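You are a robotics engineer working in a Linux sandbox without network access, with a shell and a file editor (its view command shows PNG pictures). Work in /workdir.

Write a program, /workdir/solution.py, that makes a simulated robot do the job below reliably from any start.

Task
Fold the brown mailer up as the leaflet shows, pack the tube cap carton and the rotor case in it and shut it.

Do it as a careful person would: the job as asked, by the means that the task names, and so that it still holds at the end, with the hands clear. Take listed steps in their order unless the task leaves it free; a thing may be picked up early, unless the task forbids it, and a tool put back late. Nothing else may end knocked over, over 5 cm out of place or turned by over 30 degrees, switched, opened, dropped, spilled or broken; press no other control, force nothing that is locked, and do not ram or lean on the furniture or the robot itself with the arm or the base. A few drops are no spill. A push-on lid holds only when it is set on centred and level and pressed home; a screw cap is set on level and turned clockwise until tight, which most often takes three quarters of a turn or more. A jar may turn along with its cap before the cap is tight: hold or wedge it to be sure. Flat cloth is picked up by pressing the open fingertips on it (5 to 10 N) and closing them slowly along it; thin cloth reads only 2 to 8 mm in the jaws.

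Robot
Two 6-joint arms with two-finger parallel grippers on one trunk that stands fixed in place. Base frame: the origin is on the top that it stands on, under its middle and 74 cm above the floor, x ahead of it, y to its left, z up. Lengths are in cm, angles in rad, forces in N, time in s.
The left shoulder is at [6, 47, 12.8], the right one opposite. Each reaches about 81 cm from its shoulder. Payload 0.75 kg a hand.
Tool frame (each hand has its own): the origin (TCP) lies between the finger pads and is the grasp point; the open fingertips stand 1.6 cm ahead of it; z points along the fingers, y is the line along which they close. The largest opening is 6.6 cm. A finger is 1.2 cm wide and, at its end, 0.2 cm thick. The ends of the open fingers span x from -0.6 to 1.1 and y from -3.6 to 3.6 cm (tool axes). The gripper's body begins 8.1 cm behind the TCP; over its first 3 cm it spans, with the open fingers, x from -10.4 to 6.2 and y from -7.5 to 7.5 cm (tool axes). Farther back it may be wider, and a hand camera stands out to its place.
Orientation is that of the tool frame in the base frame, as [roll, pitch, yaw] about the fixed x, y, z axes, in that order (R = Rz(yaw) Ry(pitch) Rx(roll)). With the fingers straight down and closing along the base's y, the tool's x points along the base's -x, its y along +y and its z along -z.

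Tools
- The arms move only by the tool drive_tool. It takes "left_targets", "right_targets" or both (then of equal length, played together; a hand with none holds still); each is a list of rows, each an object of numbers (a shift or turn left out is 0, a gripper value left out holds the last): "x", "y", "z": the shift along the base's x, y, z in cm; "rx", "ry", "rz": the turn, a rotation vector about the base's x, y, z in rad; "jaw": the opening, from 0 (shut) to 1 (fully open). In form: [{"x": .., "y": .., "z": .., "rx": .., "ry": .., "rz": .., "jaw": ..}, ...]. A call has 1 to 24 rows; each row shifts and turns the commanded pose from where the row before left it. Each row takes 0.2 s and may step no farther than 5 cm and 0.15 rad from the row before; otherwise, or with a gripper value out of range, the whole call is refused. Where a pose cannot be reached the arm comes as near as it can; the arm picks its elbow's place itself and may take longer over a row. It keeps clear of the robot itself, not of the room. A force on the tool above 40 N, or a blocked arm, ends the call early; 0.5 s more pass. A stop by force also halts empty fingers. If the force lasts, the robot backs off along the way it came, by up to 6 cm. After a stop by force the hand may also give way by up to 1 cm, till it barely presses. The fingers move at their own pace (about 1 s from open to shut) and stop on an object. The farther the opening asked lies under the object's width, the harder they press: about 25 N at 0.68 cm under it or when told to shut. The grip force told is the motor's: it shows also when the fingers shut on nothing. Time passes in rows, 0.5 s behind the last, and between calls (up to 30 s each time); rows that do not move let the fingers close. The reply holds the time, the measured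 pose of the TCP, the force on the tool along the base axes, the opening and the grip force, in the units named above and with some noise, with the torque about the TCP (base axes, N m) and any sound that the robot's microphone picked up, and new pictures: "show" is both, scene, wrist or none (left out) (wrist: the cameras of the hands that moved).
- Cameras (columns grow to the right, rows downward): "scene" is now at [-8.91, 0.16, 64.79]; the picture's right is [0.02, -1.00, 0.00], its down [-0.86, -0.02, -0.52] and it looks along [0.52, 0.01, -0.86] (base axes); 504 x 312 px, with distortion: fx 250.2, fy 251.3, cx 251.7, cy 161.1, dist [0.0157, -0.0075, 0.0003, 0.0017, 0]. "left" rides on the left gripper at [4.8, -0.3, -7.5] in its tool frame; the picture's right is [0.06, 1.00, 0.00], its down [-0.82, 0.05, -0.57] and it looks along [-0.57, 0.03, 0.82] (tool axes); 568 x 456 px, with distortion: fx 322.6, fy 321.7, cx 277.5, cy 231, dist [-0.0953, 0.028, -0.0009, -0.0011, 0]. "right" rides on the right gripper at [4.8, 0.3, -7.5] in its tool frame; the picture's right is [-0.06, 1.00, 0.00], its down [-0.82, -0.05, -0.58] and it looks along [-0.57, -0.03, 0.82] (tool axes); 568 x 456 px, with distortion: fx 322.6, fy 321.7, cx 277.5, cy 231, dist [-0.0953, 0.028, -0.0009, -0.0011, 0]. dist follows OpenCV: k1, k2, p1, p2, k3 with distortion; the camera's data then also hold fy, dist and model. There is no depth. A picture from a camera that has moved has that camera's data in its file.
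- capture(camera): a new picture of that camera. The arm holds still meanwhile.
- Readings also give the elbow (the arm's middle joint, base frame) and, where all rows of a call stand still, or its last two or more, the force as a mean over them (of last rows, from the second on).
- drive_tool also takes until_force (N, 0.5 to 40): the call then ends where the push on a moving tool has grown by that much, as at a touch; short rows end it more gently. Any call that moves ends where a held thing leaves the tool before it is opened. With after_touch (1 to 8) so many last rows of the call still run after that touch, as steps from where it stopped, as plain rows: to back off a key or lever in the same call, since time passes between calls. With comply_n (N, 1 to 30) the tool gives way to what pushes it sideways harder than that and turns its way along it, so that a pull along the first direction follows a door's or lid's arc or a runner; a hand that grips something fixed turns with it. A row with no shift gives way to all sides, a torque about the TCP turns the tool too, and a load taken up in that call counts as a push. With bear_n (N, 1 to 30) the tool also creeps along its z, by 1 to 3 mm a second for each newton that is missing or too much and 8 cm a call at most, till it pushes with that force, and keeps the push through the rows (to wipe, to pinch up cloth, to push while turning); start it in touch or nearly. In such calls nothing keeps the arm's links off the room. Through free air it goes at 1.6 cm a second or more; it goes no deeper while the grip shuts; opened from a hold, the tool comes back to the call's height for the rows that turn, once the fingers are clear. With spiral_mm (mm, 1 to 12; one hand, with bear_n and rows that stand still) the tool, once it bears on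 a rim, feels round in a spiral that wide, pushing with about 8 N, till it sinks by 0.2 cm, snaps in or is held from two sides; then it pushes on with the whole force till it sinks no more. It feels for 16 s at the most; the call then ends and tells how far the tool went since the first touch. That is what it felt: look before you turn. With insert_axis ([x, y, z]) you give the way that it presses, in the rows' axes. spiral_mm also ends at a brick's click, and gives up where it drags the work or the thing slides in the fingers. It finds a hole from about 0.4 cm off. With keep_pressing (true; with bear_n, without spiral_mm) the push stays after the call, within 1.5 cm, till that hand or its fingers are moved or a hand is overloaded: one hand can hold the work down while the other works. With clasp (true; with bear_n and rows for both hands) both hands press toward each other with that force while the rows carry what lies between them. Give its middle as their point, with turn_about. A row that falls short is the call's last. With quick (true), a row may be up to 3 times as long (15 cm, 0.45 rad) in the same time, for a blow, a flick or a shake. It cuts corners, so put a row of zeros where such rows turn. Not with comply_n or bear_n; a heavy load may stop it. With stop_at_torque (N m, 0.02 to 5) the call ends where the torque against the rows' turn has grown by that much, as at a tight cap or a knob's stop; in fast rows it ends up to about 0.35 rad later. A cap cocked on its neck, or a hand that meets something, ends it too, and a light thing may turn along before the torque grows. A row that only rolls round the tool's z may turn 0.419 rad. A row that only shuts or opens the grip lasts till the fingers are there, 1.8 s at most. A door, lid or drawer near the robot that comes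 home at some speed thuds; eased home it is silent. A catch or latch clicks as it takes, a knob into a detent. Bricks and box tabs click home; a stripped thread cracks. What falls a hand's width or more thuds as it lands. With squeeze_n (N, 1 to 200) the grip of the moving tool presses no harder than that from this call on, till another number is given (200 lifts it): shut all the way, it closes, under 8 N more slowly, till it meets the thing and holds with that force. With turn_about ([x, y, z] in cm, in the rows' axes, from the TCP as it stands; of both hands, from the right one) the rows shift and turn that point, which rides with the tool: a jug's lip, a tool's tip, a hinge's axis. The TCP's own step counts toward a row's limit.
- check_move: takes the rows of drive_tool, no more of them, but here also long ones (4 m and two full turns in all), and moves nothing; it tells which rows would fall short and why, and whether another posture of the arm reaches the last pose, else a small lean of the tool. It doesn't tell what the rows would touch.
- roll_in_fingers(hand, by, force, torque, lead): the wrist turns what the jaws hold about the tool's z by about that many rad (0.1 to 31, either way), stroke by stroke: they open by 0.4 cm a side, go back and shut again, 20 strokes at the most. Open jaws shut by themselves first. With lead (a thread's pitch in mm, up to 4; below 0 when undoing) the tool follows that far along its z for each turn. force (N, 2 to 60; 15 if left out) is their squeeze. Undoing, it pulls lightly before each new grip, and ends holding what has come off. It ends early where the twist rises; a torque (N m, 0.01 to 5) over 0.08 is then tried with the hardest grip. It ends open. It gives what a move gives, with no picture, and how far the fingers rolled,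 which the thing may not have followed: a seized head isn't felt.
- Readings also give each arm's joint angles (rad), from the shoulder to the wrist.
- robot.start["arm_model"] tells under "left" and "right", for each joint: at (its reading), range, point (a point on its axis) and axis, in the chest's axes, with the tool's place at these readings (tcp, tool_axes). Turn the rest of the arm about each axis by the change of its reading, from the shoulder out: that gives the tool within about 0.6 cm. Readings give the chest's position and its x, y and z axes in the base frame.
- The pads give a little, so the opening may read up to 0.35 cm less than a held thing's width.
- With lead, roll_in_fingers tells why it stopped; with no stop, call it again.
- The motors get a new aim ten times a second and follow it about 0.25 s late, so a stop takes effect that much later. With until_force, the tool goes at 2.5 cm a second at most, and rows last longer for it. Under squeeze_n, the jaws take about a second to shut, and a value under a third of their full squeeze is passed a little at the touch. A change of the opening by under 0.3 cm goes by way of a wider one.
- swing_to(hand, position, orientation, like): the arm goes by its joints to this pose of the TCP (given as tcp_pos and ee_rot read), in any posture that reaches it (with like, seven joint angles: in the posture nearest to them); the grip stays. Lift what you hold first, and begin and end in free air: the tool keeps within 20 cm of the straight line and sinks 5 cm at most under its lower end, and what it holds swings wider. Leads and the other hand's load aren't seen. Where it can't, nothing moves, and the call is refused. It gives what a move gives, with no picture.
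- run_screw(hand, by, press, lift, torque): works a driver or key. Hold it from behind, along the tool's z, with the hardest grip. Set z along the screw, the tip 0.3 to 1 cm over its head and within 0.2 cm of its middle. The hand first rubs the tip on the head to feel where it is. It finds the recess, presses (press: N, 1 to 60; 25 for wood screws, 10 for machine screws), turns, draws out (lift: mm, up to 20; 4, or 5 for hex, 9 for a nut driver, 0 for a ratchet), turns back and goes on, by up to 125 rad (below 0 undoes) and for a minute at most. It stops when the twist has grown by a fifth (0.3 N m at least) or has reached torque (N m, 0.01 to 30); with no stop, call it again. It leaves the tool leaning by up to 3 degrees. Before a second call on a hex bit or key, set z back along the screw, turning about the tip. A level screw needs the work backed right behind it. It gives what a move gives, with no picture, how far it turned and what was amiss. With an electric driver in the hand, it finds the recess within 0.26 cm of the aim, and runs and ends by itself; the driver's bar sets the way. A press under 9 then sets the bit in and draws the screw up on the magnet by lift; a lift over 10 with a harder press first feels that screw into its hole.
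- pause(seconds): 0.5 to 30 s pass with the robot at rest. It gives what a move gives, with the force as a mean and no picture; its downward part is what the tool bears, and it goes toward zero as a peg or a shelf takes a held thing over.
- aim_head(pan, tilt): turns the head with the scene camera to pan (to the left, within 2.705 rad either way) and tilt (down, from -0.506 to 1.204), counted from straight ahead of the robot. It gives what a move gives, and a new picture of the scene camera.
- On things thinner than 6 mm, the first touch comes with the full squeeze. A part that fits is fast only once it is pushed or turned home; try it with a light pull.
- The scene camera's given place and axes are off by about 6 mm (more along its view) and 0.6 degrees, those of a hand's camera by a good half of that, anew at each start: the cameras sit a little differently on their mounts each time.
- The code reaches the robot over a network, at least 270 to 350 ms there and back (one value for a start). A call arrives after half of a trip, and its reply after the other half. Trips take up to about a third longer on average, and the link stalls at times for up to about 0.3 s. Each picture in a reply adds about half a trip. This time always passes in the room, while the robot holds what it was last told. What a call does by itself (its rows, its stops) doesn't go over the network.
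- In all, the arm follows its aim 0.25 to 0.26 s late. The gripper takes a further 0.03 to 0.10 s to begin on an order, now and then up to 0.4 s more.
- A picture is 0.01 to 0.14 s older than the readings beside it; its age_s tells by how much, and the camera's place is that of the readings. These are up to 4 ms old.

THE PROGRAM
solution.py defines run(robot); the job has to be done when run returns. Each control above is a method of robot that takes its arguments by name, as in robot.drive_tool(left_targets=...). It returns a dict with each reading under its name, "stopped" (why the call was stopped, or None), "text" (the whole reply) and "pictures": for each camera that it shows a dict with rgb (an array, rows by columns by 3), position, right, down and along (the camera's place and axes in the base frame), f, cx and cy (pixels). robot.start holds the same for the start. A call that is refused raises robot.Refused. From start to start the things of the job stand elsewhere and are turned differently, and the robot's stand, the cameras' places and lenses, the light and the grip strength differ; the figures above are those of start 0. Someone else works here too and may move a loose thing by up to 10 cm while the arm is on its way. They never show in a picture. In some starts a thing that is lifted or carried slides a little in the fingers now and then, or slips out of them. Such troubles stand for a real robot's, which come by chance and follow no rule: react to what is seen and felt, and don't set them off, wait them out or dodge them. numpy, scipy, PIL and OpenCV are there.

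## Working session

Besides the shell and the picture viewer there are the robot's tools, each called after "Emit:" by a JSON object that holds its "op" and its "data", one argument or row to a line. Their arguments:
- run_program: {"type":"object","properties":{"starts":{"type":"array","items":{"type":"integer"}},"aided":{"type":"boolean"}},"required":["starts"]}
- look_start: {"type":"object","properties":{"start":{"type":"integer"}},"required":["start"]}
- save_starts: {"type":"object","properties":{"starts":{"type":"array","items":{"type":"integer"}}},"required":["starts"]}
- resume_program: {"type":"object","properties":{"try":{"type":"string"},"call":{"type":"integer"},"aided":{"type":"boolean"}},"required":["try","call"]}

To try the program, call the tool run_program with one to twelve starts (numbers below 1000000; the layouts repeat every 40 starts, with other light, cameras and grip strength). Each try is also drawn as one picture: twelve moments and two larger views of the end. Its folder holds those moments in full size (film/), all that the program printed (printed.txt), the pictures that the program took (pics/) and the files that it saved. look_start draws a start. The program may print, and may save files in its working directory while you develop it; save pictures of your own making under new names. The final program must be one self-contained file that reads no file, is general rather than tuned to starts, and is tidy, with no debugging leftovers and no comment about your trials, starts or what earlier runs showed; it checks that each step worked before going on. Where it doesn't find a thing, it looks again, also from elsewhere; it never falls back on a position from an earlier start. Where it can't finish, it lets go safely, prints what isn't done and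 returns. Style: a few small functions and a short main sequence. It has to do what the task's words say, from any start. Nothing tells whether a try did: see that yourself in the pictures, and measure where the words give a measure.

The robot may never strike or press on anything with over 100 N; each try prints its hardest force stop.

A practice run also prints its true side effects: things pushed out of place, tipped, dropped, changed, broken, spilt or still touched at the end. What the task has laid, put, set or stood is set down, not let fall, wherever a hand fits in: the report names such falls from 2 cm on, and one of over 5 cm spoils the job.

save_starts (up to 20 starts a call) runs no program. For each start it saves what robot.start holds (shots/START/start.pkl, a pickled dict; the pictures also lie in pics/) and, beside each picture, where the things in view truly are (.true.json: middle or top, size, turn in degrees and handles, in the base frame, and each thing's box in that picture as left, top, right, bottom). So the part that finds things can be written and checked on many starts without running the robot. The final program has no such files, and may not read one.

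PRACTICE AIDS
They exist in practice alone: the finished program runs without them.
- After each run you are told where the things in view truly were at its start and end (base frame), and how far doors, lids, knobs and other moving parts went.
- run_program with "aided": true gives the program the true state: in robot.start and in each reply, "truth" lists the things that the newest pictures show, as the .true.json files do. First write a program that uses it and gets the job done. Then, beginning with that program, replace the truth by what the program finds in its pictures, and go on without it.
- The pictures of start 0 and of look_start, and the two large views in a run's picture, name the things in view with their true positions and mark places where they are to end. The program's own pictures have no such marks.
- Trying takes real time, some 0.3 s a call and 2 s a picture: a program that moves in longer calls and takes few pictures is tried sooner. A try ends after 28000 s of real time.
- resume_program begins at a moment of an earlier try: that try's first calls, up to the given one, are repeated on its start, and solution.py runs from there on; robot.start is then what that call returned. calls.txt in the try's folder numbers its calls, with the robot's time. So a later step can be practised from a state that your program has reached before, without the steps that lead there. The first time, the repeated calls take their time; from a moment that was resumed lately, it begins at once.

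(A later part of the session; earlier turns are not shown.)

```bash
cd /workdir && wc tools/base4.py && cat tools/base4.py | head -c 29000
```

```text
  548  1837 34022 tools/base4.py
import numpy as np, pickle, time, re
from scipy.spatial.transform import Rotation as Rot
np.set_printoptions(precision=2,suppress=True,linewidth=200)
LOG=open('log.txt','w')
def log(*a): print(*a,file=LOG,flush=True)
U,V,Z=np.eye(3)
def unit(v):
    v=np.array(v,float); return v/np.linalg.norm(v)
def frame(z,y=None,x=None):
    z=unit(z)
    x=unit(np.cross(y,z)) if y is not None else unit(x-z*(x@z))
    return np.column_stack([x,np.cross(z,x),z])
DOWN=frame([0,0,-1],y=[0,1,0])
def rot(ax,deg): return Rot.from_rotvec(unit(ax)*np.radians(deg)).as_matrix()
def rv(R): return Rot.from_matrix(R).as_rotvec()
def lean(lu,lv,y): return frame([-np.tan(np.radians(lu)),-np.tan(np.radians(lv)),-1],y=y)
def cs(a): return np.cos(np.radians(a)),np.sin(np.radians(a))
def extra(r):
    return ' | '.join(l for l in r['text'].split('\n') if not re.match(r'(t:|left_|right_|chest|head pan|left joints|right joints|stops so far)',l))
def tr(r,n=0):
    T={t['name'].replace('brown mailer','').strip() or 'base':t for t in r['truth']}
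    m=T.get('base')
    s=f"base {m['centre']} yaw {m['yaw']} tilt {m['tilt']} " if m else ''
    log(f'  TRUTH#{n}',s,' '.join(''.join(w[0] for w in k.split())+f"={t['now']:.0f}" for k,t in sorted(T.items()) if 'now' in t and abs(t['now'])>0.5))
    return T
def mailer(r):
    m=[t for t in r['truth'] if t['name']=='brown mailer'][0]
    R=rot([0,0,1],m['yaw']-90); c=np.array(m['centre'])*[1,1,0]
    return c,R
SIDE={'left':-1,'right':1}
LIMITS=np.array([[-3.05,3.05],[-1.81,1.22],[0.035,3.1],[-3.05,3.05],[-1.83,2.19],[-3.05,3.05]])
TOOL=np.array([[0,0,1],[0,1,0],[-1,0,0.]])
HAND=19.97
def rx(a): c,s=np.cos(a),np.sin(a); return np.array([[1,0,0],[0,c,-s],[0,s,c]])
def ry(a): c,s=np.cos(a),np.sin(a); return np.array([[c,0,s],[0,1,0],[-s,0,c]])
def rz(a): c,s=np.cos(a),np.sin(a); return np.array([[c,-s,0],[s,c,0],[0,0,1]])
def chain(h,q):
    s=SIDE[h]; S=np.array([6,-47*s,12.8])
    A=rz(s*q[0]); B=A@ry(q[1]); E=S+B@[6,0,30]; C=B@ry(q[2]-np.pi/2); W=E+C@[30,0,0]
    D=C@rx(s*q[3]); F=D@ry(q[4]); G=F@rx(s*q[5]); P=W+F@[HAND,0,0]
    return P,G@TOOL,np.array([S,S,E,W,W,W]),np.array([[0,0,s],A[:,1],A[:,1],s*C[:,0],D[:,1],s*F[:,0]])
def fk(h,q): return chain(h,q)[:2]
def jac(h,q,p=None):
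    P,R,pts,ax=chain(h,q)
    return np.vstack([np.cross(ax,(P if p is None else p)-pts).T,ax.T])
def iks(h,p,R):
    s=SIDE[h]; w=np.array(p)-HAND*R[:,2]-[6,-47*s,12.8]
    r=np.hypot(w[0],w[1]); d=np.linalg.norm(w); L=np.hypot(6,30)
    if d>L+30-0.3: return []
    el=np.arctan2(w[2],r); a=np.arccos((L*L+d*d-900)/(2*L*d)); b=np.arccos((900+d*d-L*L)/(60*d))
    q2=np.pi/2-el-a-np.arctan2(6,30); q3=np.pi/2-q2-(el-b); az=np.arctan2(w[1],w[0])
    M=(rz(az)@ry(q2+q3-np.pi/2)).T@R@TOOL.T
    out=[]
    for k in (1,-1):
        q5=k*np.arccos(np.clip(M[0,0],-1,1))
        q=np.array([s*az,q2,q3,s*np.arctan2(k*M[1,0],-k*M[2,0]),q5,s*np.arctan2(k*M[0,1],k*M[0,2])])
        if np.all(q>=LIMITS[:,0]) and np.all(q<=LIMITS[:,1]): out.append(q)
    return out
def ik(h,p,R,near):
    c=iks(h,p,R)
    return min(c,key=lambda q:np.abs(q-near).sum()+20*(q[4]*near[4]<0)*(abs(near[4])>.3)) if c else None
def joints(r,h): return np.delete(np.array(r[h+'_joint angles'],float),2)
KP=np.array([215,265,227,30,37,30.])
STICK=np.array([1.67,3.45,7.8,2.49,3.11,2.71])/1000
def gravity(h,q):
    P,R,pts,ax=chain(h,q);W=pts[3]
    def t(p): return -np.cross(ax,p-pts)[:,2]/100
    return 6.63*t(pts[2])*[1,1,0,0,0,0]+12*t(W)*[1,1,1,0,0,0]+t(W+91*R[:,2]-7.85*R[:,0])-t(W)
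def lead(h,q,way):
    g=gravity(h,q)
    return (-g*[0,2.66,2.44,7.56,2.52,0]+way*abs(g)*[0,1.45,0,0,0,0])/1000+way*STICK
def jtip(h,q,tip):
    p,R=fk(h,q);return jac(h,q,p+R@tip)[:3]
DQ37={'left':np.radians([0.63,0.74,-0.48,-2.33,0.12,1.02]),'right':np.radians([0.85,0.48,-0.06,-2.71,-0.32,0.26])}
TIP=np.array([0,0,1.6])
class Bot:
    def __init__(s,robot,dq):
        s.r=robot; s.last=robot.start; s.n=0; s.dq=dq; s.c=np.zeros(3); s.M=np.eye(3)
        s.dirty=set();s.A={};s.cmd={};s.q={};s.way={h:np.zeros(6) for h in SIDE};s.F={h:np.zeros(3) for h in SIDE};s.tip={h:TIP for h in SIDE};s.w={h:6.6 for h in SIDE}
    def read(s,h):
        return np.array(s.last[h+'_tcp_pos'],float),Rot.from_euler('xyz',s.last[h+'_ee_rot']).as_matrix()
    def qnow(s,h):
        q=joints(s.last,h);p,R=s.read(h)
        for i in range(2):
            P,Q=fk(h,q);J=jac(h,q)*np.array([1,1,1,20,20,20])[:,None]
            q=q+np.linalg.solve(J.T@J+np.eye(6),J.T@np.r_[p-P,20*rv(R@Q.T)])
        return q+s.dq[h]
    def at(s,h,q=None):
        p,R=fk(h,s.q[h] if q is None else q);return s.M.T@(p+R@s.tip[h]-s.c),s.M.T@R
    def now(s,h): return s.at(h,s.qnow(h))[0]
    def felt(s,h):
        q=s.qnow(h);J=jtip(h,q,s.tip[h]).T/100/(KP*STICK)[:,None]
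        return s.M.T@np.linalg.lstsq(J,(s.q[h]-q)/STICK,rcond=None)[0]+s.F[h]
    def swing(s,h,p,R,near=np.array([1,0,1.5,0,1,0])):
        q=ik(h,p,R,near)
        P,Q=fk(h,q-s.dq[h])
        s.last=s.r.swing_to(hand=h,position=list(map(float,P)),orientation=list(map(float,Rot.from_matrix(Q).as_euler('xyz'))),like=list(map(float,np.insert(q,2,0))))
        s.cmd[h]=(P,Q);s.q[h]=q
    def solve(s,h,p,R,near):
        R=s.M@R;return ik(h,s.c+s.M@p-R@s.tip[h],R,near)
    def path(s,h,pts,R=None,F=None,step=1.):
        pts=np.array(pts,float).reshape(-1,3);q=s.q[h];p0,R0=s.at(h);F0=s.F[h];out=[]
        Rs=np.broadcast_to(R0 if R is None else R,(len(pts),3,3));Fs=np.broadcast_to(np.zeros(3) if F is None else F,pts.shape)
        for p,R,F in zip(pts,Rs,Fs):
            w=rv(R@R0.T);n=1+int(max(np.linalg.norm(p-p0)/step,np.linalg.norm(w)/.1,np.linalg.norm(F-F0)/5))
            for k in np.arange(1,n+1)/n:
                q1=s.solve(h,p0+(p-p0)*k,Rot.from_rotvec(w*k).as_matrix()@R0,q)
                if q1 is None or abs(q1-q).max()>0.8: raise RuntimeError(f'unreachable {h} {p} {q} {q1}')
                q=q1;out.append((q,F0+(F-F0)*k))
            p0,R0,F0=p,R,F
        return out
    def mv(s,h,pts,R=None,F=None,step=1.,**kw): return s.play({h:s.path(h,pts,R,F,step)},**kw)
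    def jv(s,h,p,R,tip=TIP,near=None,**kw):
        if h in s.dirty: s.dirty.remove(h);s.swing(h,*fk(h,s.qnow(h)),s.q[h])
        s.tip[h]=np.array(tip,float);q0=s.q[h];q=s.solve(h,np.array(p,float),R,q0 if near is None else near)
        if q is None: raise RuntimeError(f'unreachable {h} {p}')
        n=30;F=[fk(h,q0+(q-q0)*k/n) for k in range(n+1)]
        n=1+int(n*max(max(np.linalg.norm(b[0]-a[0])/3.2,np.linalg.norm(rv(b[1]@a[1].T))/.11) for a,b in zip(F,F[1:])))
        return s.play({h:[(q0+(q-q0)*k/n,np.zeros(3)) for k in range(1,n+1)]},**kw)
    def play(s,paths,w=None,tail=1,show=None,again=2,**kw):
        n=max(len(v) for v in paths.values())+tail;rows={};states={};full={};ws={}
        for h,qs in paths.items():
            qs=full[h]=list(qs)+[qs[-1]]*(n-len(qs));q0=s.q[h];way=s.way[h];p0,R0=s.cmd[h];rows[h]=[];states[h]=[]
            for q,F in qs:
                way=np.clip(way+(q-q0)/0.002,-1,1);q0=q
                p,R=fk(h,q-s.dq[h]+lead(h,q,way)+jtip(h,q,s.tip[h]).T@s.M@F/100/KP);d=p-p0;t=rv(R@R0.T)
                k=min(1,4.95/(np.linalg.norm(d)+1e-9),0.149/(np.linalg.norm(t)+1e-9))
                p0,R0=p0+k*d,Rot.from_rotvec(k*t).as_matrix()@R0
                rows[h].append(dict(zip(('x','y','z','rx','ry','rz'),map(float,k*np.r_[d,t]))));states[h].append((q,F,way,(p0,R0)))
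            if w is not None and h==next(iter(paths)):
                ws=np.interp(np.arange(n),np.linspace(0,max(n-tail-1,1),np.size(w)),np.ravel(w));s.w[h]=ws[-1]
                for r,x in zip(rows[h],ws): r['jaw']=float(np.clip(x/6.6,0,1))
        msg='';done=0
        for i in range(0,n,24):
            if show and i+24>=n: kw['show']=show
            s.last=s.r.drive_tool(**{h+'_targets':rows[h][i:i+24] for h in rows},**kw)
            msg+=extra(s.last)
            if s.last['stopped'] or 'short' in msg:
                done=i+int(re.search(r'row (\d+)',msg)[1])
                for h in SIDE:
                    q=s.qnow(h);s.dirty.add(h);s.cmd[h]=fk(h,q-s.dq[h]+lead(h,q,np.zeros(6)))
                    if h in paths: s.q[h]=q;s.way[h]=np.zeros(6);s.F[h]=np.zeros(3)
                break
            for h in paths: s.q[h],s.F[h],s.way[h],s.cmd[h]=states[h][min(i+24,n)-1]
        for h in paths:
            p=s.at(h,paths[h][-1][0])[0]
            log(f"{s.last['t']:.0f} {h[0]} to",p,'err',s.now(h)-p,'push',s.felt(h).round(1),'F',round(np.linalg.norm(s.last[h+'_contact_force'])),'w',s.last[h+'_grip_width'],msg[:200])
        if s.last.get('pictures'): s.keep(s.last)
        s.save()
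        if s.last['stopped'] and 'left the tool' in s.last['stopped'] and again:
            kw.pop('show',None);k=min(max(done-1,0),n-2);rest={h:P[k:] for h,P in full.items()}
            rest.update({h:[(s.q[h],s.F[h])] for h in SIDE if h not in paths})
            return s.play(rest,w=None if w is None else ws[k:],tail=1,show=show,again=again-1,**kw)
        if s.last['stopped'] or 'short' in msg: s.snap();raise SystemExit
        return s.last
    def jaw(s,h,w,n=5,**kw): return s.play({h:[(s.q[h],s.F[h])]},w=w,tail=n,**kw)
    def save(s):
        pickle.dump((s.last['t'],{k:v for k,v in vars(s).items() if k not in ('r','last','T')}),open('state.pkl','ab'))
    def keep(s,r):
        s.n+=1
        pickle.dump((r,{h:s.qnow(h) for h in SIDE}),open(f'snap{s.n:02d}.pkl','wb'))
        if 'truth' in r: s.T=tr(r,s.n)
    def snap(s,cam='scene'):
        r=s.r.capture(camera=cam); s.keep(r)
        return r
    def up(s,h,dz=8,d=(0,0,0),**kw):
        p=s.at(h)[0];return s.mv(h,[p,p+[0,0,dz]+np.array(d)],step=2.5,**kw)
    def touch(s,h,p,F=4):
        s.mv(h,[np.array(p)+Z*1.2],step=2.5,tail=0);s.mv(h,p,F=-F*Z,step=.4)
        return s.now(h)
    def hold(s,h,p,R,w,F=18):
        tip=TIP+[min((-.6,.6),key=lambda x:R[2,0]*x),0,0]
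        s.jv(h,np.array(p)+9*Z,R,tip,w=w);p=s.touch(h,p);s.mv(h,p,F=-F*Z)
def begin(robot,dq=DQ37):
    b=Bot(robot,dq)
    if 'STATE' in globals():
        import base64;vars(b).update(pickle.loads(base64.b64decode(STATE)));b.T={};return b
    r=robot.start if any(t['name']=='brown mailer' for t in robot.start.get('truth',[])) else robot.capture(camera='scene')
    b.swing('left',[25,30,20],DOWN);b.swing('right',[25,-30,20],DOWN)
    b.c,b.M=mailer(r)
    return b
def low(R,w):
    return min((np.array([x,y,1.6]) for x in (-.6,.6) for y in (-w/2,w/2)),key=lambda t:(R@t)[2]+1e-3*t[0])
OTHER={'left':'right','right':'left'}
def push(b,h,pts,F,R=None,step=.5,press=25,**kw):
    P=b.path(h,pts,R,F,step);o=OTHER[h]
    return b.play({h:P,o:[(b.q[o],np.array([-f[0],-f[1],-press])) for q,f in P]},**kw)
def clamp(b,h,e,n,amax=60,N=12,P=22,flip=1,w=6.6,show=None,gap=.3):
    """e: edge point, n: outward normal. inner finger presses, outer finger lifts the edge"""
    ax=np.cross(n,Z);R0=frame(-Z,y=-n*flip);tip=np.array([0,flip*w/2,1.6])
    Rk=lambda a:rot(ax,a)@R0
    p=e-n*(w-gap)+.3*Z
    b.jv(h,p+5*Z,Rk(-4),tip,w=w)
    b.mv(h,p+Z,step=2,tail=0);b.mv(h,p,F=-6*Z,step=.4,show=show);p=b.now(h)
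    b.mv(h,p,Rk(-3),F=-P*Z,tail=0)
    b.jaw(h,0,squeeze_n=N,show=show)
    p=p+n*.0;b.tip[h]=np.array([0,flip*b.last[h+'_grip_width']/2,1.6]);p=b.at(h)[0]*Z+b.now(h)*[1,1,0]
    a0=-3
    for a in range(10,amax+1,10):
        A=np.linspace(a0,a,4)[1:];a0=a
        b.mv(h,[p]*3,[Rk(k) for k in A],F=-P*Z,show=show)
        if b.last[h+'_grip_width']<4: break
    b.mv(h,[p,p-1.5*b.at(h)[1][:,2]+Z],w=[5.6,5.8,6.6],squeeze_n=200,show=show)

def turn(b,h,c,ax,deg,F=None,n=None,**kw):
    p,R=b.at(h);n=n or 1+int(abs(deg)/6);Q=[rot(ax,deg*k/n) for k in range(1,n+1)]
    return b.mv(h,[c+q@(p-c) for q in Q],[q@R for q in Q],F=F,step=2,**kw)
# articulated mailer + hand model (box coords)
def _poly(*p): return np.array(p,float)
def _panels():
    P={'base':(None,None,None,_poly((5.16,8.33),(-5.16,8.33),(-5.16,-8.33),(5.16,-8.33))),
       'front':('base',(5.16,0),(1,0),_poly((5.16,8),(11,8),(11,1.05),(10.1,.5),(10.1,-.5),(11,-1.05),(11,-8),(5.16,-8))),
       'back':('base',(-5.16,0),(-1,0),_poly((-5.16,8),(-11.02,8),(-11.02,-8),(-5.16,-8))),
       'lid':('back',(-11.02,0),(-1,0),_poly((-11.02,7.35),(-20.98,7.35),(-20.98,-7.35),(-11.02,-7.35))),
       'flap':('lid',(-20.98,0),(-1,0),_poly((-20.98,6.9),(-24.6,6.85),(-25.8,6.2),(-26.3,5),(-26.3,-5),(-25.8,-6.2),(-24.6,-6.85),(-20.98,-6.9)))}
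    for n,s in (('L',1),('R',-1)):
        ear=_poly((5.35,8),(10.8,8),(10.65,10.2),(9.2,12.7),(5.7,12.7),(5.35,12.35))
        P['fear'+n]=('front',(0,8*s),(0,s),ear*[1,s]);P['bear'+n]=('back',(0,8*s),(0,s),ear*[-1,s])
        P['outer'+n]=('base',(0,8.33*s),(0,s),_poly((5.2,8.33),(5.2,14.23),(-5.2,14.23),(-5.2,8.33))*[1,s])
        P['top'+n]=('outer'+n,(0,14.23*s),(0,s),_poly((4.85,14.23),(4.85,14.92),(-4.85,14.92),(-4.85,14.23))*[1,s])
        P['inner'+n]=('top'+n,(0,14.92*s),(0,s),_poly((4.85,14.92),(4.55,20.5),(-4.55,20.5),(-4.85,14.92))*[1,s])
        P['wing'+n]=('lid',(0,7.2*s),(0,s),_poly((-11.3,7.2),(-11.9,9),(-12.9,10.3),(-14.2,11.3),(-15.7,12.1),(-18.6,12.1),(-20.4,7.2))*[1,s])
    return P
PANELS=_panels()
def place(name,A):
    """rotation and shift that carry the flat panel (mid-plane z=.15) to its place at the fold angles A"""
    parent,o,n,_=PANELS[name]
    if parent is None: return np.eye(3),np.zeros(3)
    R,t=place(parent,A);Q=rot([n[1],-n[0],0],A.get(name,0));o=np.array([*o,.15])
    return R@Q,t+R@(o-Q@o)
def on(name,A,u,v,z=0):
    R,t=place(name,A);return R@[u,v,.15+z]+t
def hand_points(w):
    g=lambda x,y,z,n:np.stack(np.meshgrid(*[np.linspace(a,b,k) for (a,b),k in zip((x,y,z),n)]),-1).reshape(-1,3)
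    f=np.array([(x*(.6+.29*d),s*(w/2+y*(.2+.36*d)),1.6-d) for d in np.arange(0,7.7,.5) for x in (-1,0,1) for y in (0,1) for s in (-1,1)])
    body=np.vstack([g((-3,3),(-7.5,7.5),(-11.1,-8.1),(5,11,3)),g((3,6.2),(-2.2,2.2),(-10.5,-7.5),(3,4,3)),g((-12,-3),(-2.5,2.5),(-15,-10),(7,4,4)),g((-3,3),(-3,3),(-22,-11),(3,3,6))])
    return f,body
def panel_dist(name,A,X):
    R,t=place(name,A);L=(X-t)@R;poly=PANELS[name][3];a=poly;d=np.roll(poly,-1,0)-a
    r=L[:,None,:2]-a;k=np.clip((r*d).sum(-1)/(d*d).sum(-1),0,1);e=np.linalg.norm(r-k[...,None]*d,axis=-1).min(1)
    ins=(((a[:,1]>L[:,1,None])!=(a[:,1]+d[:,1]>L[:,1,None]))&(r[...,0]<d[:,0]*r[...,1]/(d[:,1]+1e-12))).sum(1)%2==1
    return np.hypot(np.where(ins,0,e),L[:,2]-.15)-.15
NAMES={'front wall':'front','back wall':'back','lid':'lid','tuck flap':'flap'}
for _k,_s in (('right','L'),('left','R')):
    NAMES.update({f'{_k} front ear':'fear'+_s,f'{_k} back ear':'bear'+_s,f'{_k} outer wall':'outer'+_s,f'{_k} wall top':'top'+_s,f'{_k} inner wall':'inner'+_s,f'{_k} lid wing':'wing'+_s})
def tr(r,n=0):
    T={t['name'].replace('brown mailer','').strip() or 'base':t for t in r['truth']}
    m=T.get('base');s=f"{m['centre']} y{m['yaw']:.0f} t{m['tilt']} " if m else ''
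    log(f'   #{n}',s,' '.join(f"{NAMES.get(k,k)}={t['now']:.0f}" for k,t in sorted(T.items()) if 'now' in t and abs(t['now'])>1.5))
    return T
def sync(b,cam=None):
    """take the mailer's pose and fold angles from the truth of the newest picture"""
    if cam: b.snap(cam)
    if DRY: return
    if 'base' in b.T: b.c,b.M=mailer({'truth':[b.T['base']]})
    b.A.update({NAMES[k]:t['now'] for k,t in b.T.items() if k in NAMES})
import sys
DRY='dry' in sys.argv[0] if sys.argv else False
class Hinge:
    def __init__(s,C,n,up=Z): s.C=np.array(C,float);s.n=np.array(n,float);s.up=np.array(up,float);s.ax=np.cross(s.n,s.up)
    def along(s,a): return s.n*cs(a)[0]+s.up*cs(a)[1]
    def normal(s,a): return s.along(a+90)
    def pt(s,a,r,off=0): return s.C+r*s.along(a)+off*s.normal(a)
    def hand(s,a,flip=1,side=0): return frame(-s.along(a)-np.tan(np.radians(side))*s.ax,y=flip*s.normal(a))
def grab(b,h,H,a0,L,ah=50,flip=1,side=0,depth=2.3,show=None):
    """take a panel that stands at a0 between the jaws, which come in at ah"""
    r=L-depth;psi=ah-a0;gap=lambda p:depth*cs(p)[1]
    mid=lambda a:H.pt(a,r)-H.normal(ah)*gap(ah-a)/2
    R=H.hand(ah,flip,side);w=gap(psi)+1.6
    b.jv(h,mid(a0)-5*R[:,2],R,w=w);b.mv(h,mid(a0),show=show)
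    b.jaw(h,gap(psi)+.3,n=1)
    A=np.linspace(a0,ah,6)[1:]
    b.mv(h,[mid(a) for a in A],w=[gap(psi)+.3,0],F=-2*Z,tail=3,show=show,squeeze_n=200)
def leave(b,h,w=3,d=6,**kw):
    b.jaw(h,w,n=2);p,R=b.at(h);b.mv(h,p-d*R[:,2],step=2,**kw)
def clamp(b,h,e,n,amax=40,N=18,P=20,flip=1,w=6.6,show=None,gap=.3,side=0):
    """e: edge point, n: outward normal. inner finger presses, outer finger lifts the edge"""
    ax=np.cross(n,Z);R0=frame(-Z-ax*np.tan(np.radians(side)),y=-n*flip);tip=np.array([0,flip*w/2,1.6])
    Rk=lambda a:rot(ax,a)@R0
    p=e-n*(w-gap)+.3*Z
    b.jv(h,p+5*Z,Rk(-4),tip,w=w)
    b.mv(h,p+Z,step=2,tail=0);b.mv(h,p,F=-6*Z,step=.4);p=b.now(h)
    b.mv(h,p,Rk(-3),F=-P*Z,tail=0)
    b.jaw(h,0,squeeze_n=N)
    w1=b.last[h+'_grip_width'];b.tip[h]=np.array([0,flip*w1/2,1.6]);p=b.at(h)[0]*Z+b.now(h)*[1,1,0]
    A=np.linspace(0,amax,14)
    b.mv(h,[p]*len(A),[Rk(k) for k in A],F=-P*Z,show=show)
    w1=min(6.6,b.last[h+'_grip_width']+.5)
    b.mv(h,[p+.3*Z,p-1.5*b.at(h)[1][:,2]+2*Z,p+7*Z],w=w1,step=2,squeeze_n=200,show=show)
def carry(b,h,name,As,F=None,**kw):
    """move the hand, which holds the panel, through these fold angles"""
    p,R=b.at(h);Q,t=place(name,b.A);p,R=Q.T@(p-t),Q.T@R;P=[];Rs=[]
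    for A in As:
        b.A.update(A);Q,t=place(name,b.A);P.append(Q@p+t);Rs.append(Q@R)
    return b.mv(h,P,Rs,F=F,step=2,**kw)
def ramp(n,**ends): return [{k:np.interp(i,np.linspace(0,n,len(v)),v) for k,v in ends.items()} for i in range(1,n+1)]
def press(b,h,p,lu,lv,y,F=12,w=6.6):
    z=unit([-np.tan(np.radians(lu)),-np.tan(np.radians(lv)),-1]);yy=np.cross(Z,z)
    b.hold(h,[*p,.3],frame(z,y=yy*np.sign(yy@y) if np.linalg.norm(yy)>.01 else y),w,F)
def go(b,h,p,R,wrist):
    b.tip[h]=TIP;b.dirty.discard(h);P=b.c+b.M@(np.array(p)-R@TIP);q=max(iks(h,P,b.M@R),key=lambda q:q[4]*wrist);log('* go',q);b.swing(h,P,b.M@R,q);b.way[h]=np.zeros(6)
def grab(b,h,H,a0,L,ah=50,flip=1,side=0,depth=2.3,show=None,clear=.45):
    """take a panel that stands at a0 between the jaws, which come in at ah"""
    E=H.pt(a0,L,-.15)-clear*H.normal(ah)
    d=min(depth,(E[2]-.15-.2*cs(ah)[0]-.6*abs(cs(side)[1])*cs(ah)[1])/cs(ah)[1]);psi=ah-a0
    gap=d*np.tan(np.radians(psi))+.3;w=gap+2*clear+.3;depth=d/cs(psi)[0]
    R=H.hand(ah,flip,side);p=E-d*H.along(ah)+w/2*H.normal(ah)
    b.jv(h,p-4*R[:,2],R,w=w);b.mv(h,p,show=show)
    mid=lambda a:H.pt(a,L-depth)-H.normal(ah)*depth*cs(ah-a)[1]/2
    b.mv(h,mid(a0),w=gap,tail=2)
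    b.mv(h,[mid(a) for a in np.linspace(a0,ah,6)[1:]],w=[gap,0],F=-2*Z,tail=3,show=show,squeeze_n=200)
    log('* depth',depth)
    return L-depth
def shift(b,d,hands,**kw):
    """move these hands, and the blank with them, by d (base frame)"""
    d=np.array(d,float);e=b.M.T@d;n=1+int(np.linalg.norm(d)/.8);P={}
    for h in hands:
        p,R=b.at(h);F=b.F[h]+.35*max(0,-b.F[h][2])*unit(e);q=b.q[h];P[h]=[]
        for k in range(1,n+1): q=b.solve(h,p+e*k/n,R,q);P[h].append((q,F if k<n else b.F[h]))
    b.play(P,**kw);b.c=b.c+d
def pinch_pose(name,A,u,v,z,flip):
    """hand on the panel's point (u,v) of the flat blank, fingers along z in the flat blank's plane"""
    Q,t=place(name,A);return Q@[u,v,.15]+t,Q@frame(z,y=flip*Z)
def ear(b,h,name,ln,flip,peak=148,show='wrist'):
    s=1 if name[-1]=='L' else -1;sg=1 if name[0]=='f' else -1
    p,R=pinch_pose(name,{**b.A,name:0},sg*8.2,10.8*s,[-sg*cs(ln)[0],-s*cs(ln)[1],0],flip)
    b.jv(h,p-5*R[:,2]+3*Z+s*3*V,R,w=3.2);b.mv(h,[p-4*R[:,2],p],step=1.5);b.jaw(h,0,show=show);b.A[name]=0
    carry(b,h,name,ramp(20,**{name:(0,peak)}),show=show)
    carry(b,h,name,ramp(10,**{name:(peak,.58*(peak-14))}))
    leave(b,h,w=2.5,d=5,show=show);b.up(h,6,d=[0,6*s,0])
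def side_up(b,h,s,show='wrist'):
    k='L' if s>0 else 'R';H=Hinge([0,14.92*s,.15],s*V)
    a0=b.A['inner'+k];b.A.update({'inner'+k:50,'top'+k:0,'outer'+k:0})
    grab(b,h,Hinge([2,14.92*s,.15],s*V),a0,5.58,50,flip=-s,side=15*s,show=show)
    O=Hinge([0,8.33*s,.15],s*V)
    for e in ({'outer':(0,45),'inner':(50,30),'top':(0,0)},{'outer':(45,91),'inner':(30,25),'top':(0,5)}):
        As=ramp(8,**{n+k:v for n,v in e.items()});carry(b,h,'inner'+k,As,F=[2*O.normal(A['outer'+k]) for A in As],show=show)
    carry(b,h,'inner'+k,ramp(8,**{'outer'+k:(91,46),'inner'+k:(25,20),'top'+k:(5,0)}))
    leave(b,h,w=3,d=4,show=show)
def roll_over(b,h,s,show='wrist',r=3.8):
    k='L' if s>0 else 'R'
    def pose(o,be,ln,w):
        A={'outer'+k:o,'top'+k:be/2,'inner'+k:be/2};R=lean(0,ln*s,V)
        p=on('inner'+k,A,0,s*(14.92+r),-.15);b.A.update(A)
        return p+R[:,1]*s*(w/2+(.2 if o+be<160 else 0)),R
    p,R=pose(46,20,25,6.6);b.jv(h,p+s*3*V+2*Z,R,w=6.6);b.mv(h,p+s*1.2*V)
    for seg in (((46,20,25,6.6),(90,35,20,6.6)),((90,35,20,6.6),(91,90,20,6.6)),((91,90,20,6.6),(91,120,20,4.6)),((91,120,20,4.6),(91,150,0,3)),((91,150,0,3),(90,180,0,1))):
        S=np.linspace(*seg,7)[1:];P=[pose(*x) for x in S]
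        b.mv(h,[x[0] for x in P],[x[1] for x in P],w=[seg[0][3],seg[1][3]],step=2,show=show)
    b.jaw(h,0,show=show);log('*',extra(b.last)[:200])
    b.jaw(h,3,show=show);b.up(h,8,show=show)
def roll_over(b,h,s,show='wrist'):
    k='L' if s>0 else 'R'
    def pose(o,t,i,r,ln,w):
        A={'outer'+k:o,'top'+k:t,'inner'+k:i};R=lean(0,ln*s,V)
        p=on('inner'+k,A,0,s*(14.92+r),-.15);b.A.update(A)
        return p+R[:,1]*s*(w/2+(.2 if o+t+i<160 else 0)),R
    W=[(46,0,20,4.2,25,6.6),(90,6,30,4.2,20,6.6),(91,18,66,4.2,20,6.6),(91,18,104,4.3,20,4.8),(90,18,126,4.7,15,3.4),(90,37,123,5.2,10,2.4)]
    p,R=pose(*W[0]);b.jv(h,p+s*3*V+2*Z,R,w=6.6);b.mv(h,p+s*1.2*V)
    for seg in zip(W,W[1:]):
        S=np.linspace(*seg,7)[1:];P=[pose(*x) for x in S]
        b.mv(h,[x[0] for x in P],[x[1] for x in P],w=[seg[0][5],seg[1][5]],step=2,show=show if seg[1][2]>100 else None,F=-4*Z*(seg[1][2]>100))
def side_up(b,h,s,show='wrist',u=1.5,over=.55,top=85):
    k='L' if s>0 else 'R';O=Hinge([0,8.33*s,.15],s*V)
    def fold(n,F,**e):
        As=ramp(n,**{a+k:v for a,v in e.items()});carry(b,h,'inner'+k,As,F=[F*O.normal(A['outer'+k]) for A in As],show=show)
    a0=b.A['inner'+k];b.A.update({'inner'+k:46,'top'+k:0,'outer'+k:0})
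    r=grab(b,h,Hinge([u,14.92*s,.15],s*V),a0,5.58,46,flip=-s,side=10*s)
    fold(12,2,outer=(0,45,90),inner=(46,20,5))
    b.jaw(h,1.0,n=2);b.A['inner'+k]=0
    p=on('top'+k,b.A,u,s*(14.92-over));R=O.hand(90,-s,10*s)
    b.mv(h,p-s*.3*V,R,F=-s*2*V,step=.7);b.mv(h,p,w=0,tail=3,show=show)
    fold(6,-2,outer=(90,65),top=(0,top/2));fold(6,-4,outer=(65,40),top=(top/2,top))
    fold(6,0,outer=(40,45),top=(top,.58*(top-14)))
    leave(b,h,w=3,d=8,show=show)
def roll_over(b,h,s,W,show='wrist'):
    k='L' if s>0 else 'R'
    def pose(o,t,i,r,ln,w):
        A={'outer'+k:o,'top'+k:t,'inner'+k:i};R=lean(0,ln*s,V)
        p=on('inner'+k,A,0,s*(14.92+r),-.15);b.A.update(A)
        return p+R[:,1]*s*(w/2+(.2 if o+t+i<160 else 0)),R
    p,R=pose(*W[0]);b.jv(h,p+s*2*V+4*Z,R,w=W[0][5]);b.mv(h,p+s*1.2*V)
    for seg in zip(W,W[1:]):
        S=np.linspace(*seg,7)[1:];P=[pose(*x) for x in S]
        b.mv(h,[x[0] for x in P],[x[1] for x in P],w=[seg[0][5],seg[1][5]],step=2,show=show)
def roll_over(b,h,s,W,show='wrist',u=0):
    k='L' if s>0 else 'R'
    def pose(o,t,i,r,ln):
        A={'outer'+k:o,'top'+k:t,'inner'+k:i};R=lean(0,ln*s,V);y=R[:,1]*s
        p=on('inner'+k,A,u,s*(14.92+r),-.15);b.A.update(A);O=Hinge([0,8.33*s,.15],s*V)
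        w=min(6.6,(O.pt(o,0,-.15)-p)@O.normal(o)/(y@O.normal(o))) if o>60 else 6.6
        return p+y*w/2,R,w
    p,R,w=pose(*W[0]);b.jv(h,p+s*2*V+4*Z,R,w=w);b.mv(h,p+s*1.2*V)
    for seg in zip(W,W[1:]):
        S=np.linspace(*seg,7)[1:];P=[pose(*x) for x in S]
        b.mv(h,[x[0] for x in P],[x[1] for x in P],w=[x[2] for x in P],step=2,show=show)
def roll_over(b,h,s,W,show='wrist',u=0):
    k='L' if s>0 else 'R'
    def pose(o,t,i,r,ln,g):
        A={'outer'+k:o,'top'+k:t,'inner'+k:i};R=lean(0,ln*s,V);y=R[:,1]*s
        p=on('inner'+k,A,u,s*(14.92+r),-.15);b.A.update(A);O=Hinge([0,8.33*s,.15],s*V)
        w=min(6.6,(O.pt(o,0,-.15)-p)@O.normal(o)/(y@O.normal(o))+g) if o>60 else 6.6
        return p+y*w/2,R,w
    p,R,w=pose(*W[0]);b.jv(h,p+s*2*V+4*Z,R,w=w);b.mv(h,p+s*1.2*V)
    for seg in zip(W,W[1:]):
        S=np.linspace(*seg,7)[1:];P=[pose(*x) for x in S]
        b.mv(h,[x[0] for x in P],[x[1] for x in P],w=[x[2] for x in P],step=2,show=show)
def brace(b,h,s,d=4.0,ln=12,F=12,show=None,fr=92,bk=92):
    k='L' if s>0 else 'R';r=5.6-(d-2.2)*.624;R=lean(0,ln*s,s*U)
    def pose(A):
        f,g=on('fear'+k,A,5.16+r,s*(8+d)),on('bear'+k,A,-5.16-r,s*(8+d))
        return (f+g)/2,f[0]-g[0]-.2
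    p,w=pose(b.A);b.jv(h,p+5*Z,R,w=w);b.mv(h,p+.8*Z,step=2,tail=0);b.mv(h,p,F=-4*Z,step=.3,show=show)
    As=ramp(8,front=(b.A["front"],fr),back=(b.A["back"],bk));P=[pose({**b.A,**A}) for A in As]
    b.mv(h,[x[0] for x in P],F=[-f*Z for f in np.linspace(5,F,8)],w=[w]+[x[1] for x in P],show=show);b.A.update(front=90,back=90)
def brace_pose(s,A,d=4.0):
    k='L' if s>0 else 'R';r=5.6-(d-2.2)*.624
    f,g=on('fear'+k,A,5.16+r,s*(8+d)),on('bear'+k,A,-5.16-r,s*(8+d))
    return (f+g)/2,f[0]-g[0]-.2
def brace(b,h,s,ln=15,show=None):
    p,w=brace_pose(s,b.A);b.jv(h,p+5*Z,lean(0,ln*s,s*U),w=w);b.mv(h,p+.8*Z,step=2,tail=0);b.mv(h,p,F=-4*Z,step=.3,show=show)
def upright(b,h,s,F=10,fr=92,bk=90,show=None):
    As=ramp(8,front=(b.A['front'],fr),back=(b.A['back'],bk));P=[brace_pose(s,{**b.A,**A}) for A in As]
    b.mv(h,[x[0] for x in P],F=[-f*Z for f in np.linspace(5,F,8)],w=[b.w[h]]+[x[1] for x in P],show=show);b.A.update(front=90,back=90)
def roll_over(b,h,s,W,show='wrist',u=0,first=True):
    k='L' if s>0 else 'R'
    def pose(o,t,i,r,ln,g):
        A={'outer'+k:o,'top'+k:t,'inner'+k:i};R=lean(0,ln*s,V);y=R[:,1]*s
        p=on('inner'+k,A,u,s*(14.92+r),-.15);b.A.update(A);O=Hinge([0,8.33*s,.15],s*V)
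        w=min(6.6,(O.pt(o,0,-.15)-p)@O.normal(o)/(y@O.normal(o))+g) if o>60 else 6.6
        return p+y*w/2,R,w
    if first: p,R,w=pose(*W[0]);b.jv(h,p+s*2*V+4*Z,R,w=w);b.mv(h,p+s*1.2*V)
    for seg in zip(W,W[1:]):
        S=np.linspace(*seg,7)[1:];P=[pose(*x) for x in S]
        b.mv(h,[x[0] for x in P],[x[1] for x in P],w=[x[2] for x in P],step=2,show=show)
def ear(b,h,name,ln,flip,peak=148,show='wrist',a0=0,cycles=3):
    s=1 if name[-1]=='L' else -1;sg=1 if name[0]=='f' else -1
    p,R=pinch_pose(name,{**b.A,name:a0},sg*8.2,10.8*s,[-sg*cs(ln)[0],-s*cs(ln)[1],0],flip)
    b.jv(h,p-5*R[:,2]+3*Z+s*3*V*(a0==0),R,w=3.2);b.mv(h,[p-4*R[:,2],p],step=1.5);b.jaw(h,0);b.A[name]=a0
    carry(b,h,name,ramp(18,**{name:(a0,peak)}),show=show)
    for i in range(cycles-1): carry(b,h,name,ramp(18,**{name:(peak,80,peak)}),show=show)
    carry(b,h,name,ramp(8,**{name:(peak,88)}))
    leave(b,h,w=2.5,d=5,show=show);b.up(h,6,d=[0,6*s,0])
def ridge(b,h,s,F=12,ln=30,w=6):
    R=lean(0,ln*s,s*U);b.hold(h,[0,7.9*s,6.2],R,w,F)
def side_up(b,h,s,show="wrist",u=2,side=0):
    k='L' if s>0 else 'R';O=Hinge([0,8.33*s,.15],s*V)
    def fold(n,F,**e):
        As=ramp(n,**{a+k:v for a,v in e.items()});carry(b,h,'inner'+k,As,F=[F*O.normal(A['outer'+k]) for A in As],show=show)
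    a0=b.A['inner'+k];b.A.update({'inner'+k:50,'top'+k:0,'outer'+k:0})
    grab(b,h,Hinge([u,14.92*s,.15],s*V),a0,5.58,50,flip=-s,side=side*s)
    fold(8,2,outer=(0,45),inner=(50,30));fold(8,2,outer=(45,90),inner=(30,20),top=(0,0));fold(8,0,outer=(90,46),inner=(20,20))
    leave(b,h,w=3,d=4,show=show)
def break_top(b,h,s,show='wrist',u=1,over=.45,top=105,low=12):
    k='L' if s>0 else 'R';O=Hinge([u,8.33*s,.15],s*V);o=b.A['outer'+k]
    def fold(n,F,**e):
        As=ramp(n,**{a+k:v for a,v in e.items()});carry(b,h,'inner'+k,As,F=[F*O.normal(A['outer'+k]) for A in As],show=show)
    R=O.hand(o,-s);r=5.9+.69-over
    b.mv(h,O.pt(o,13,1.1),R,w=4.6,step=2);b.mv(h,O.pt(o,r,1.1),show=show)
    b.mv(h,[O.pt(o,r,.6),O.pt(o,r)],w=[4.6,2.5,0],step=.2,tail=4,show=show);b.A.update({'inner'+k:0,'top'+k:0})
    fold(6,-1,outer=(o,(o+low)/2),top=(0,top/2));fold(6,-2,outer=((o+low)/2,low),top=(top/2,top))
    fold(8,0,outer=(low,45),top=(top,.58*(top-14)))
    leave(b,h,w=4.6,d=7,show=show)
def hold_front(b,h,ln=35,F=8):
    s=-SIDE[h];p,R=pinch_pose('front',b.A,9.0,2.8*s,[-cs(ln)[0],-s*cs(ln)[1],0],-s)
    b.jv(h,p-6*R[:,2],R,w=3);b.mv(h,p,step=2);b.jaw(h,0,squeeze_n=200);b.mv(h,p,F=-F*Z)
def fold_flap(b,h,peak=135,cycles=1,flip=1,tilt=15,show='wrist'):
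    s=-SIDE[h];p,R=pinch_pose('flap',b.A,-24.0,5.0*s,[cs(tilt)[1],-s*cs(tilt)[0],0],flip)
    go(b,h,p-12*R[:,2],R,-1);b.mv(h,p-9*R[:,2],w=5);b.mv(h,p,step=2,show=show);b.jaw(h,0,show=show);a0=b.A['flap'];rest=.6*(peak-14)
    carry(b,h,'flap',ramp(20,flap=(a0,peak)),show=show)
    for i in range(cycles-1): carry(b,h,'flap',ramp(18,flap=(peak,rest,peak)),show=show)
    carry(b,h,'flap',ramp(8,flap=(peak,rest)))
    leave(b,h,w=2.5,d=9,show=show)
def fold_wing(b,h,flip,peak=180,tilt=25,show='wrist',u=-15.5,r=4.0):
    s=-SIDE[h];Q,t=place('lid',b.A);H=Hinge([u,7.2*s,.15],s*V)
    def pose(a,back=0):
        yaw=np.interp(a,[0,110],[35,0]);d=-s*V*cs(yaw)[0]+Z*cs(yaw)[1];y=Z*cs(yaw)[0]+s*V*cs(yaw)[1]
       
```

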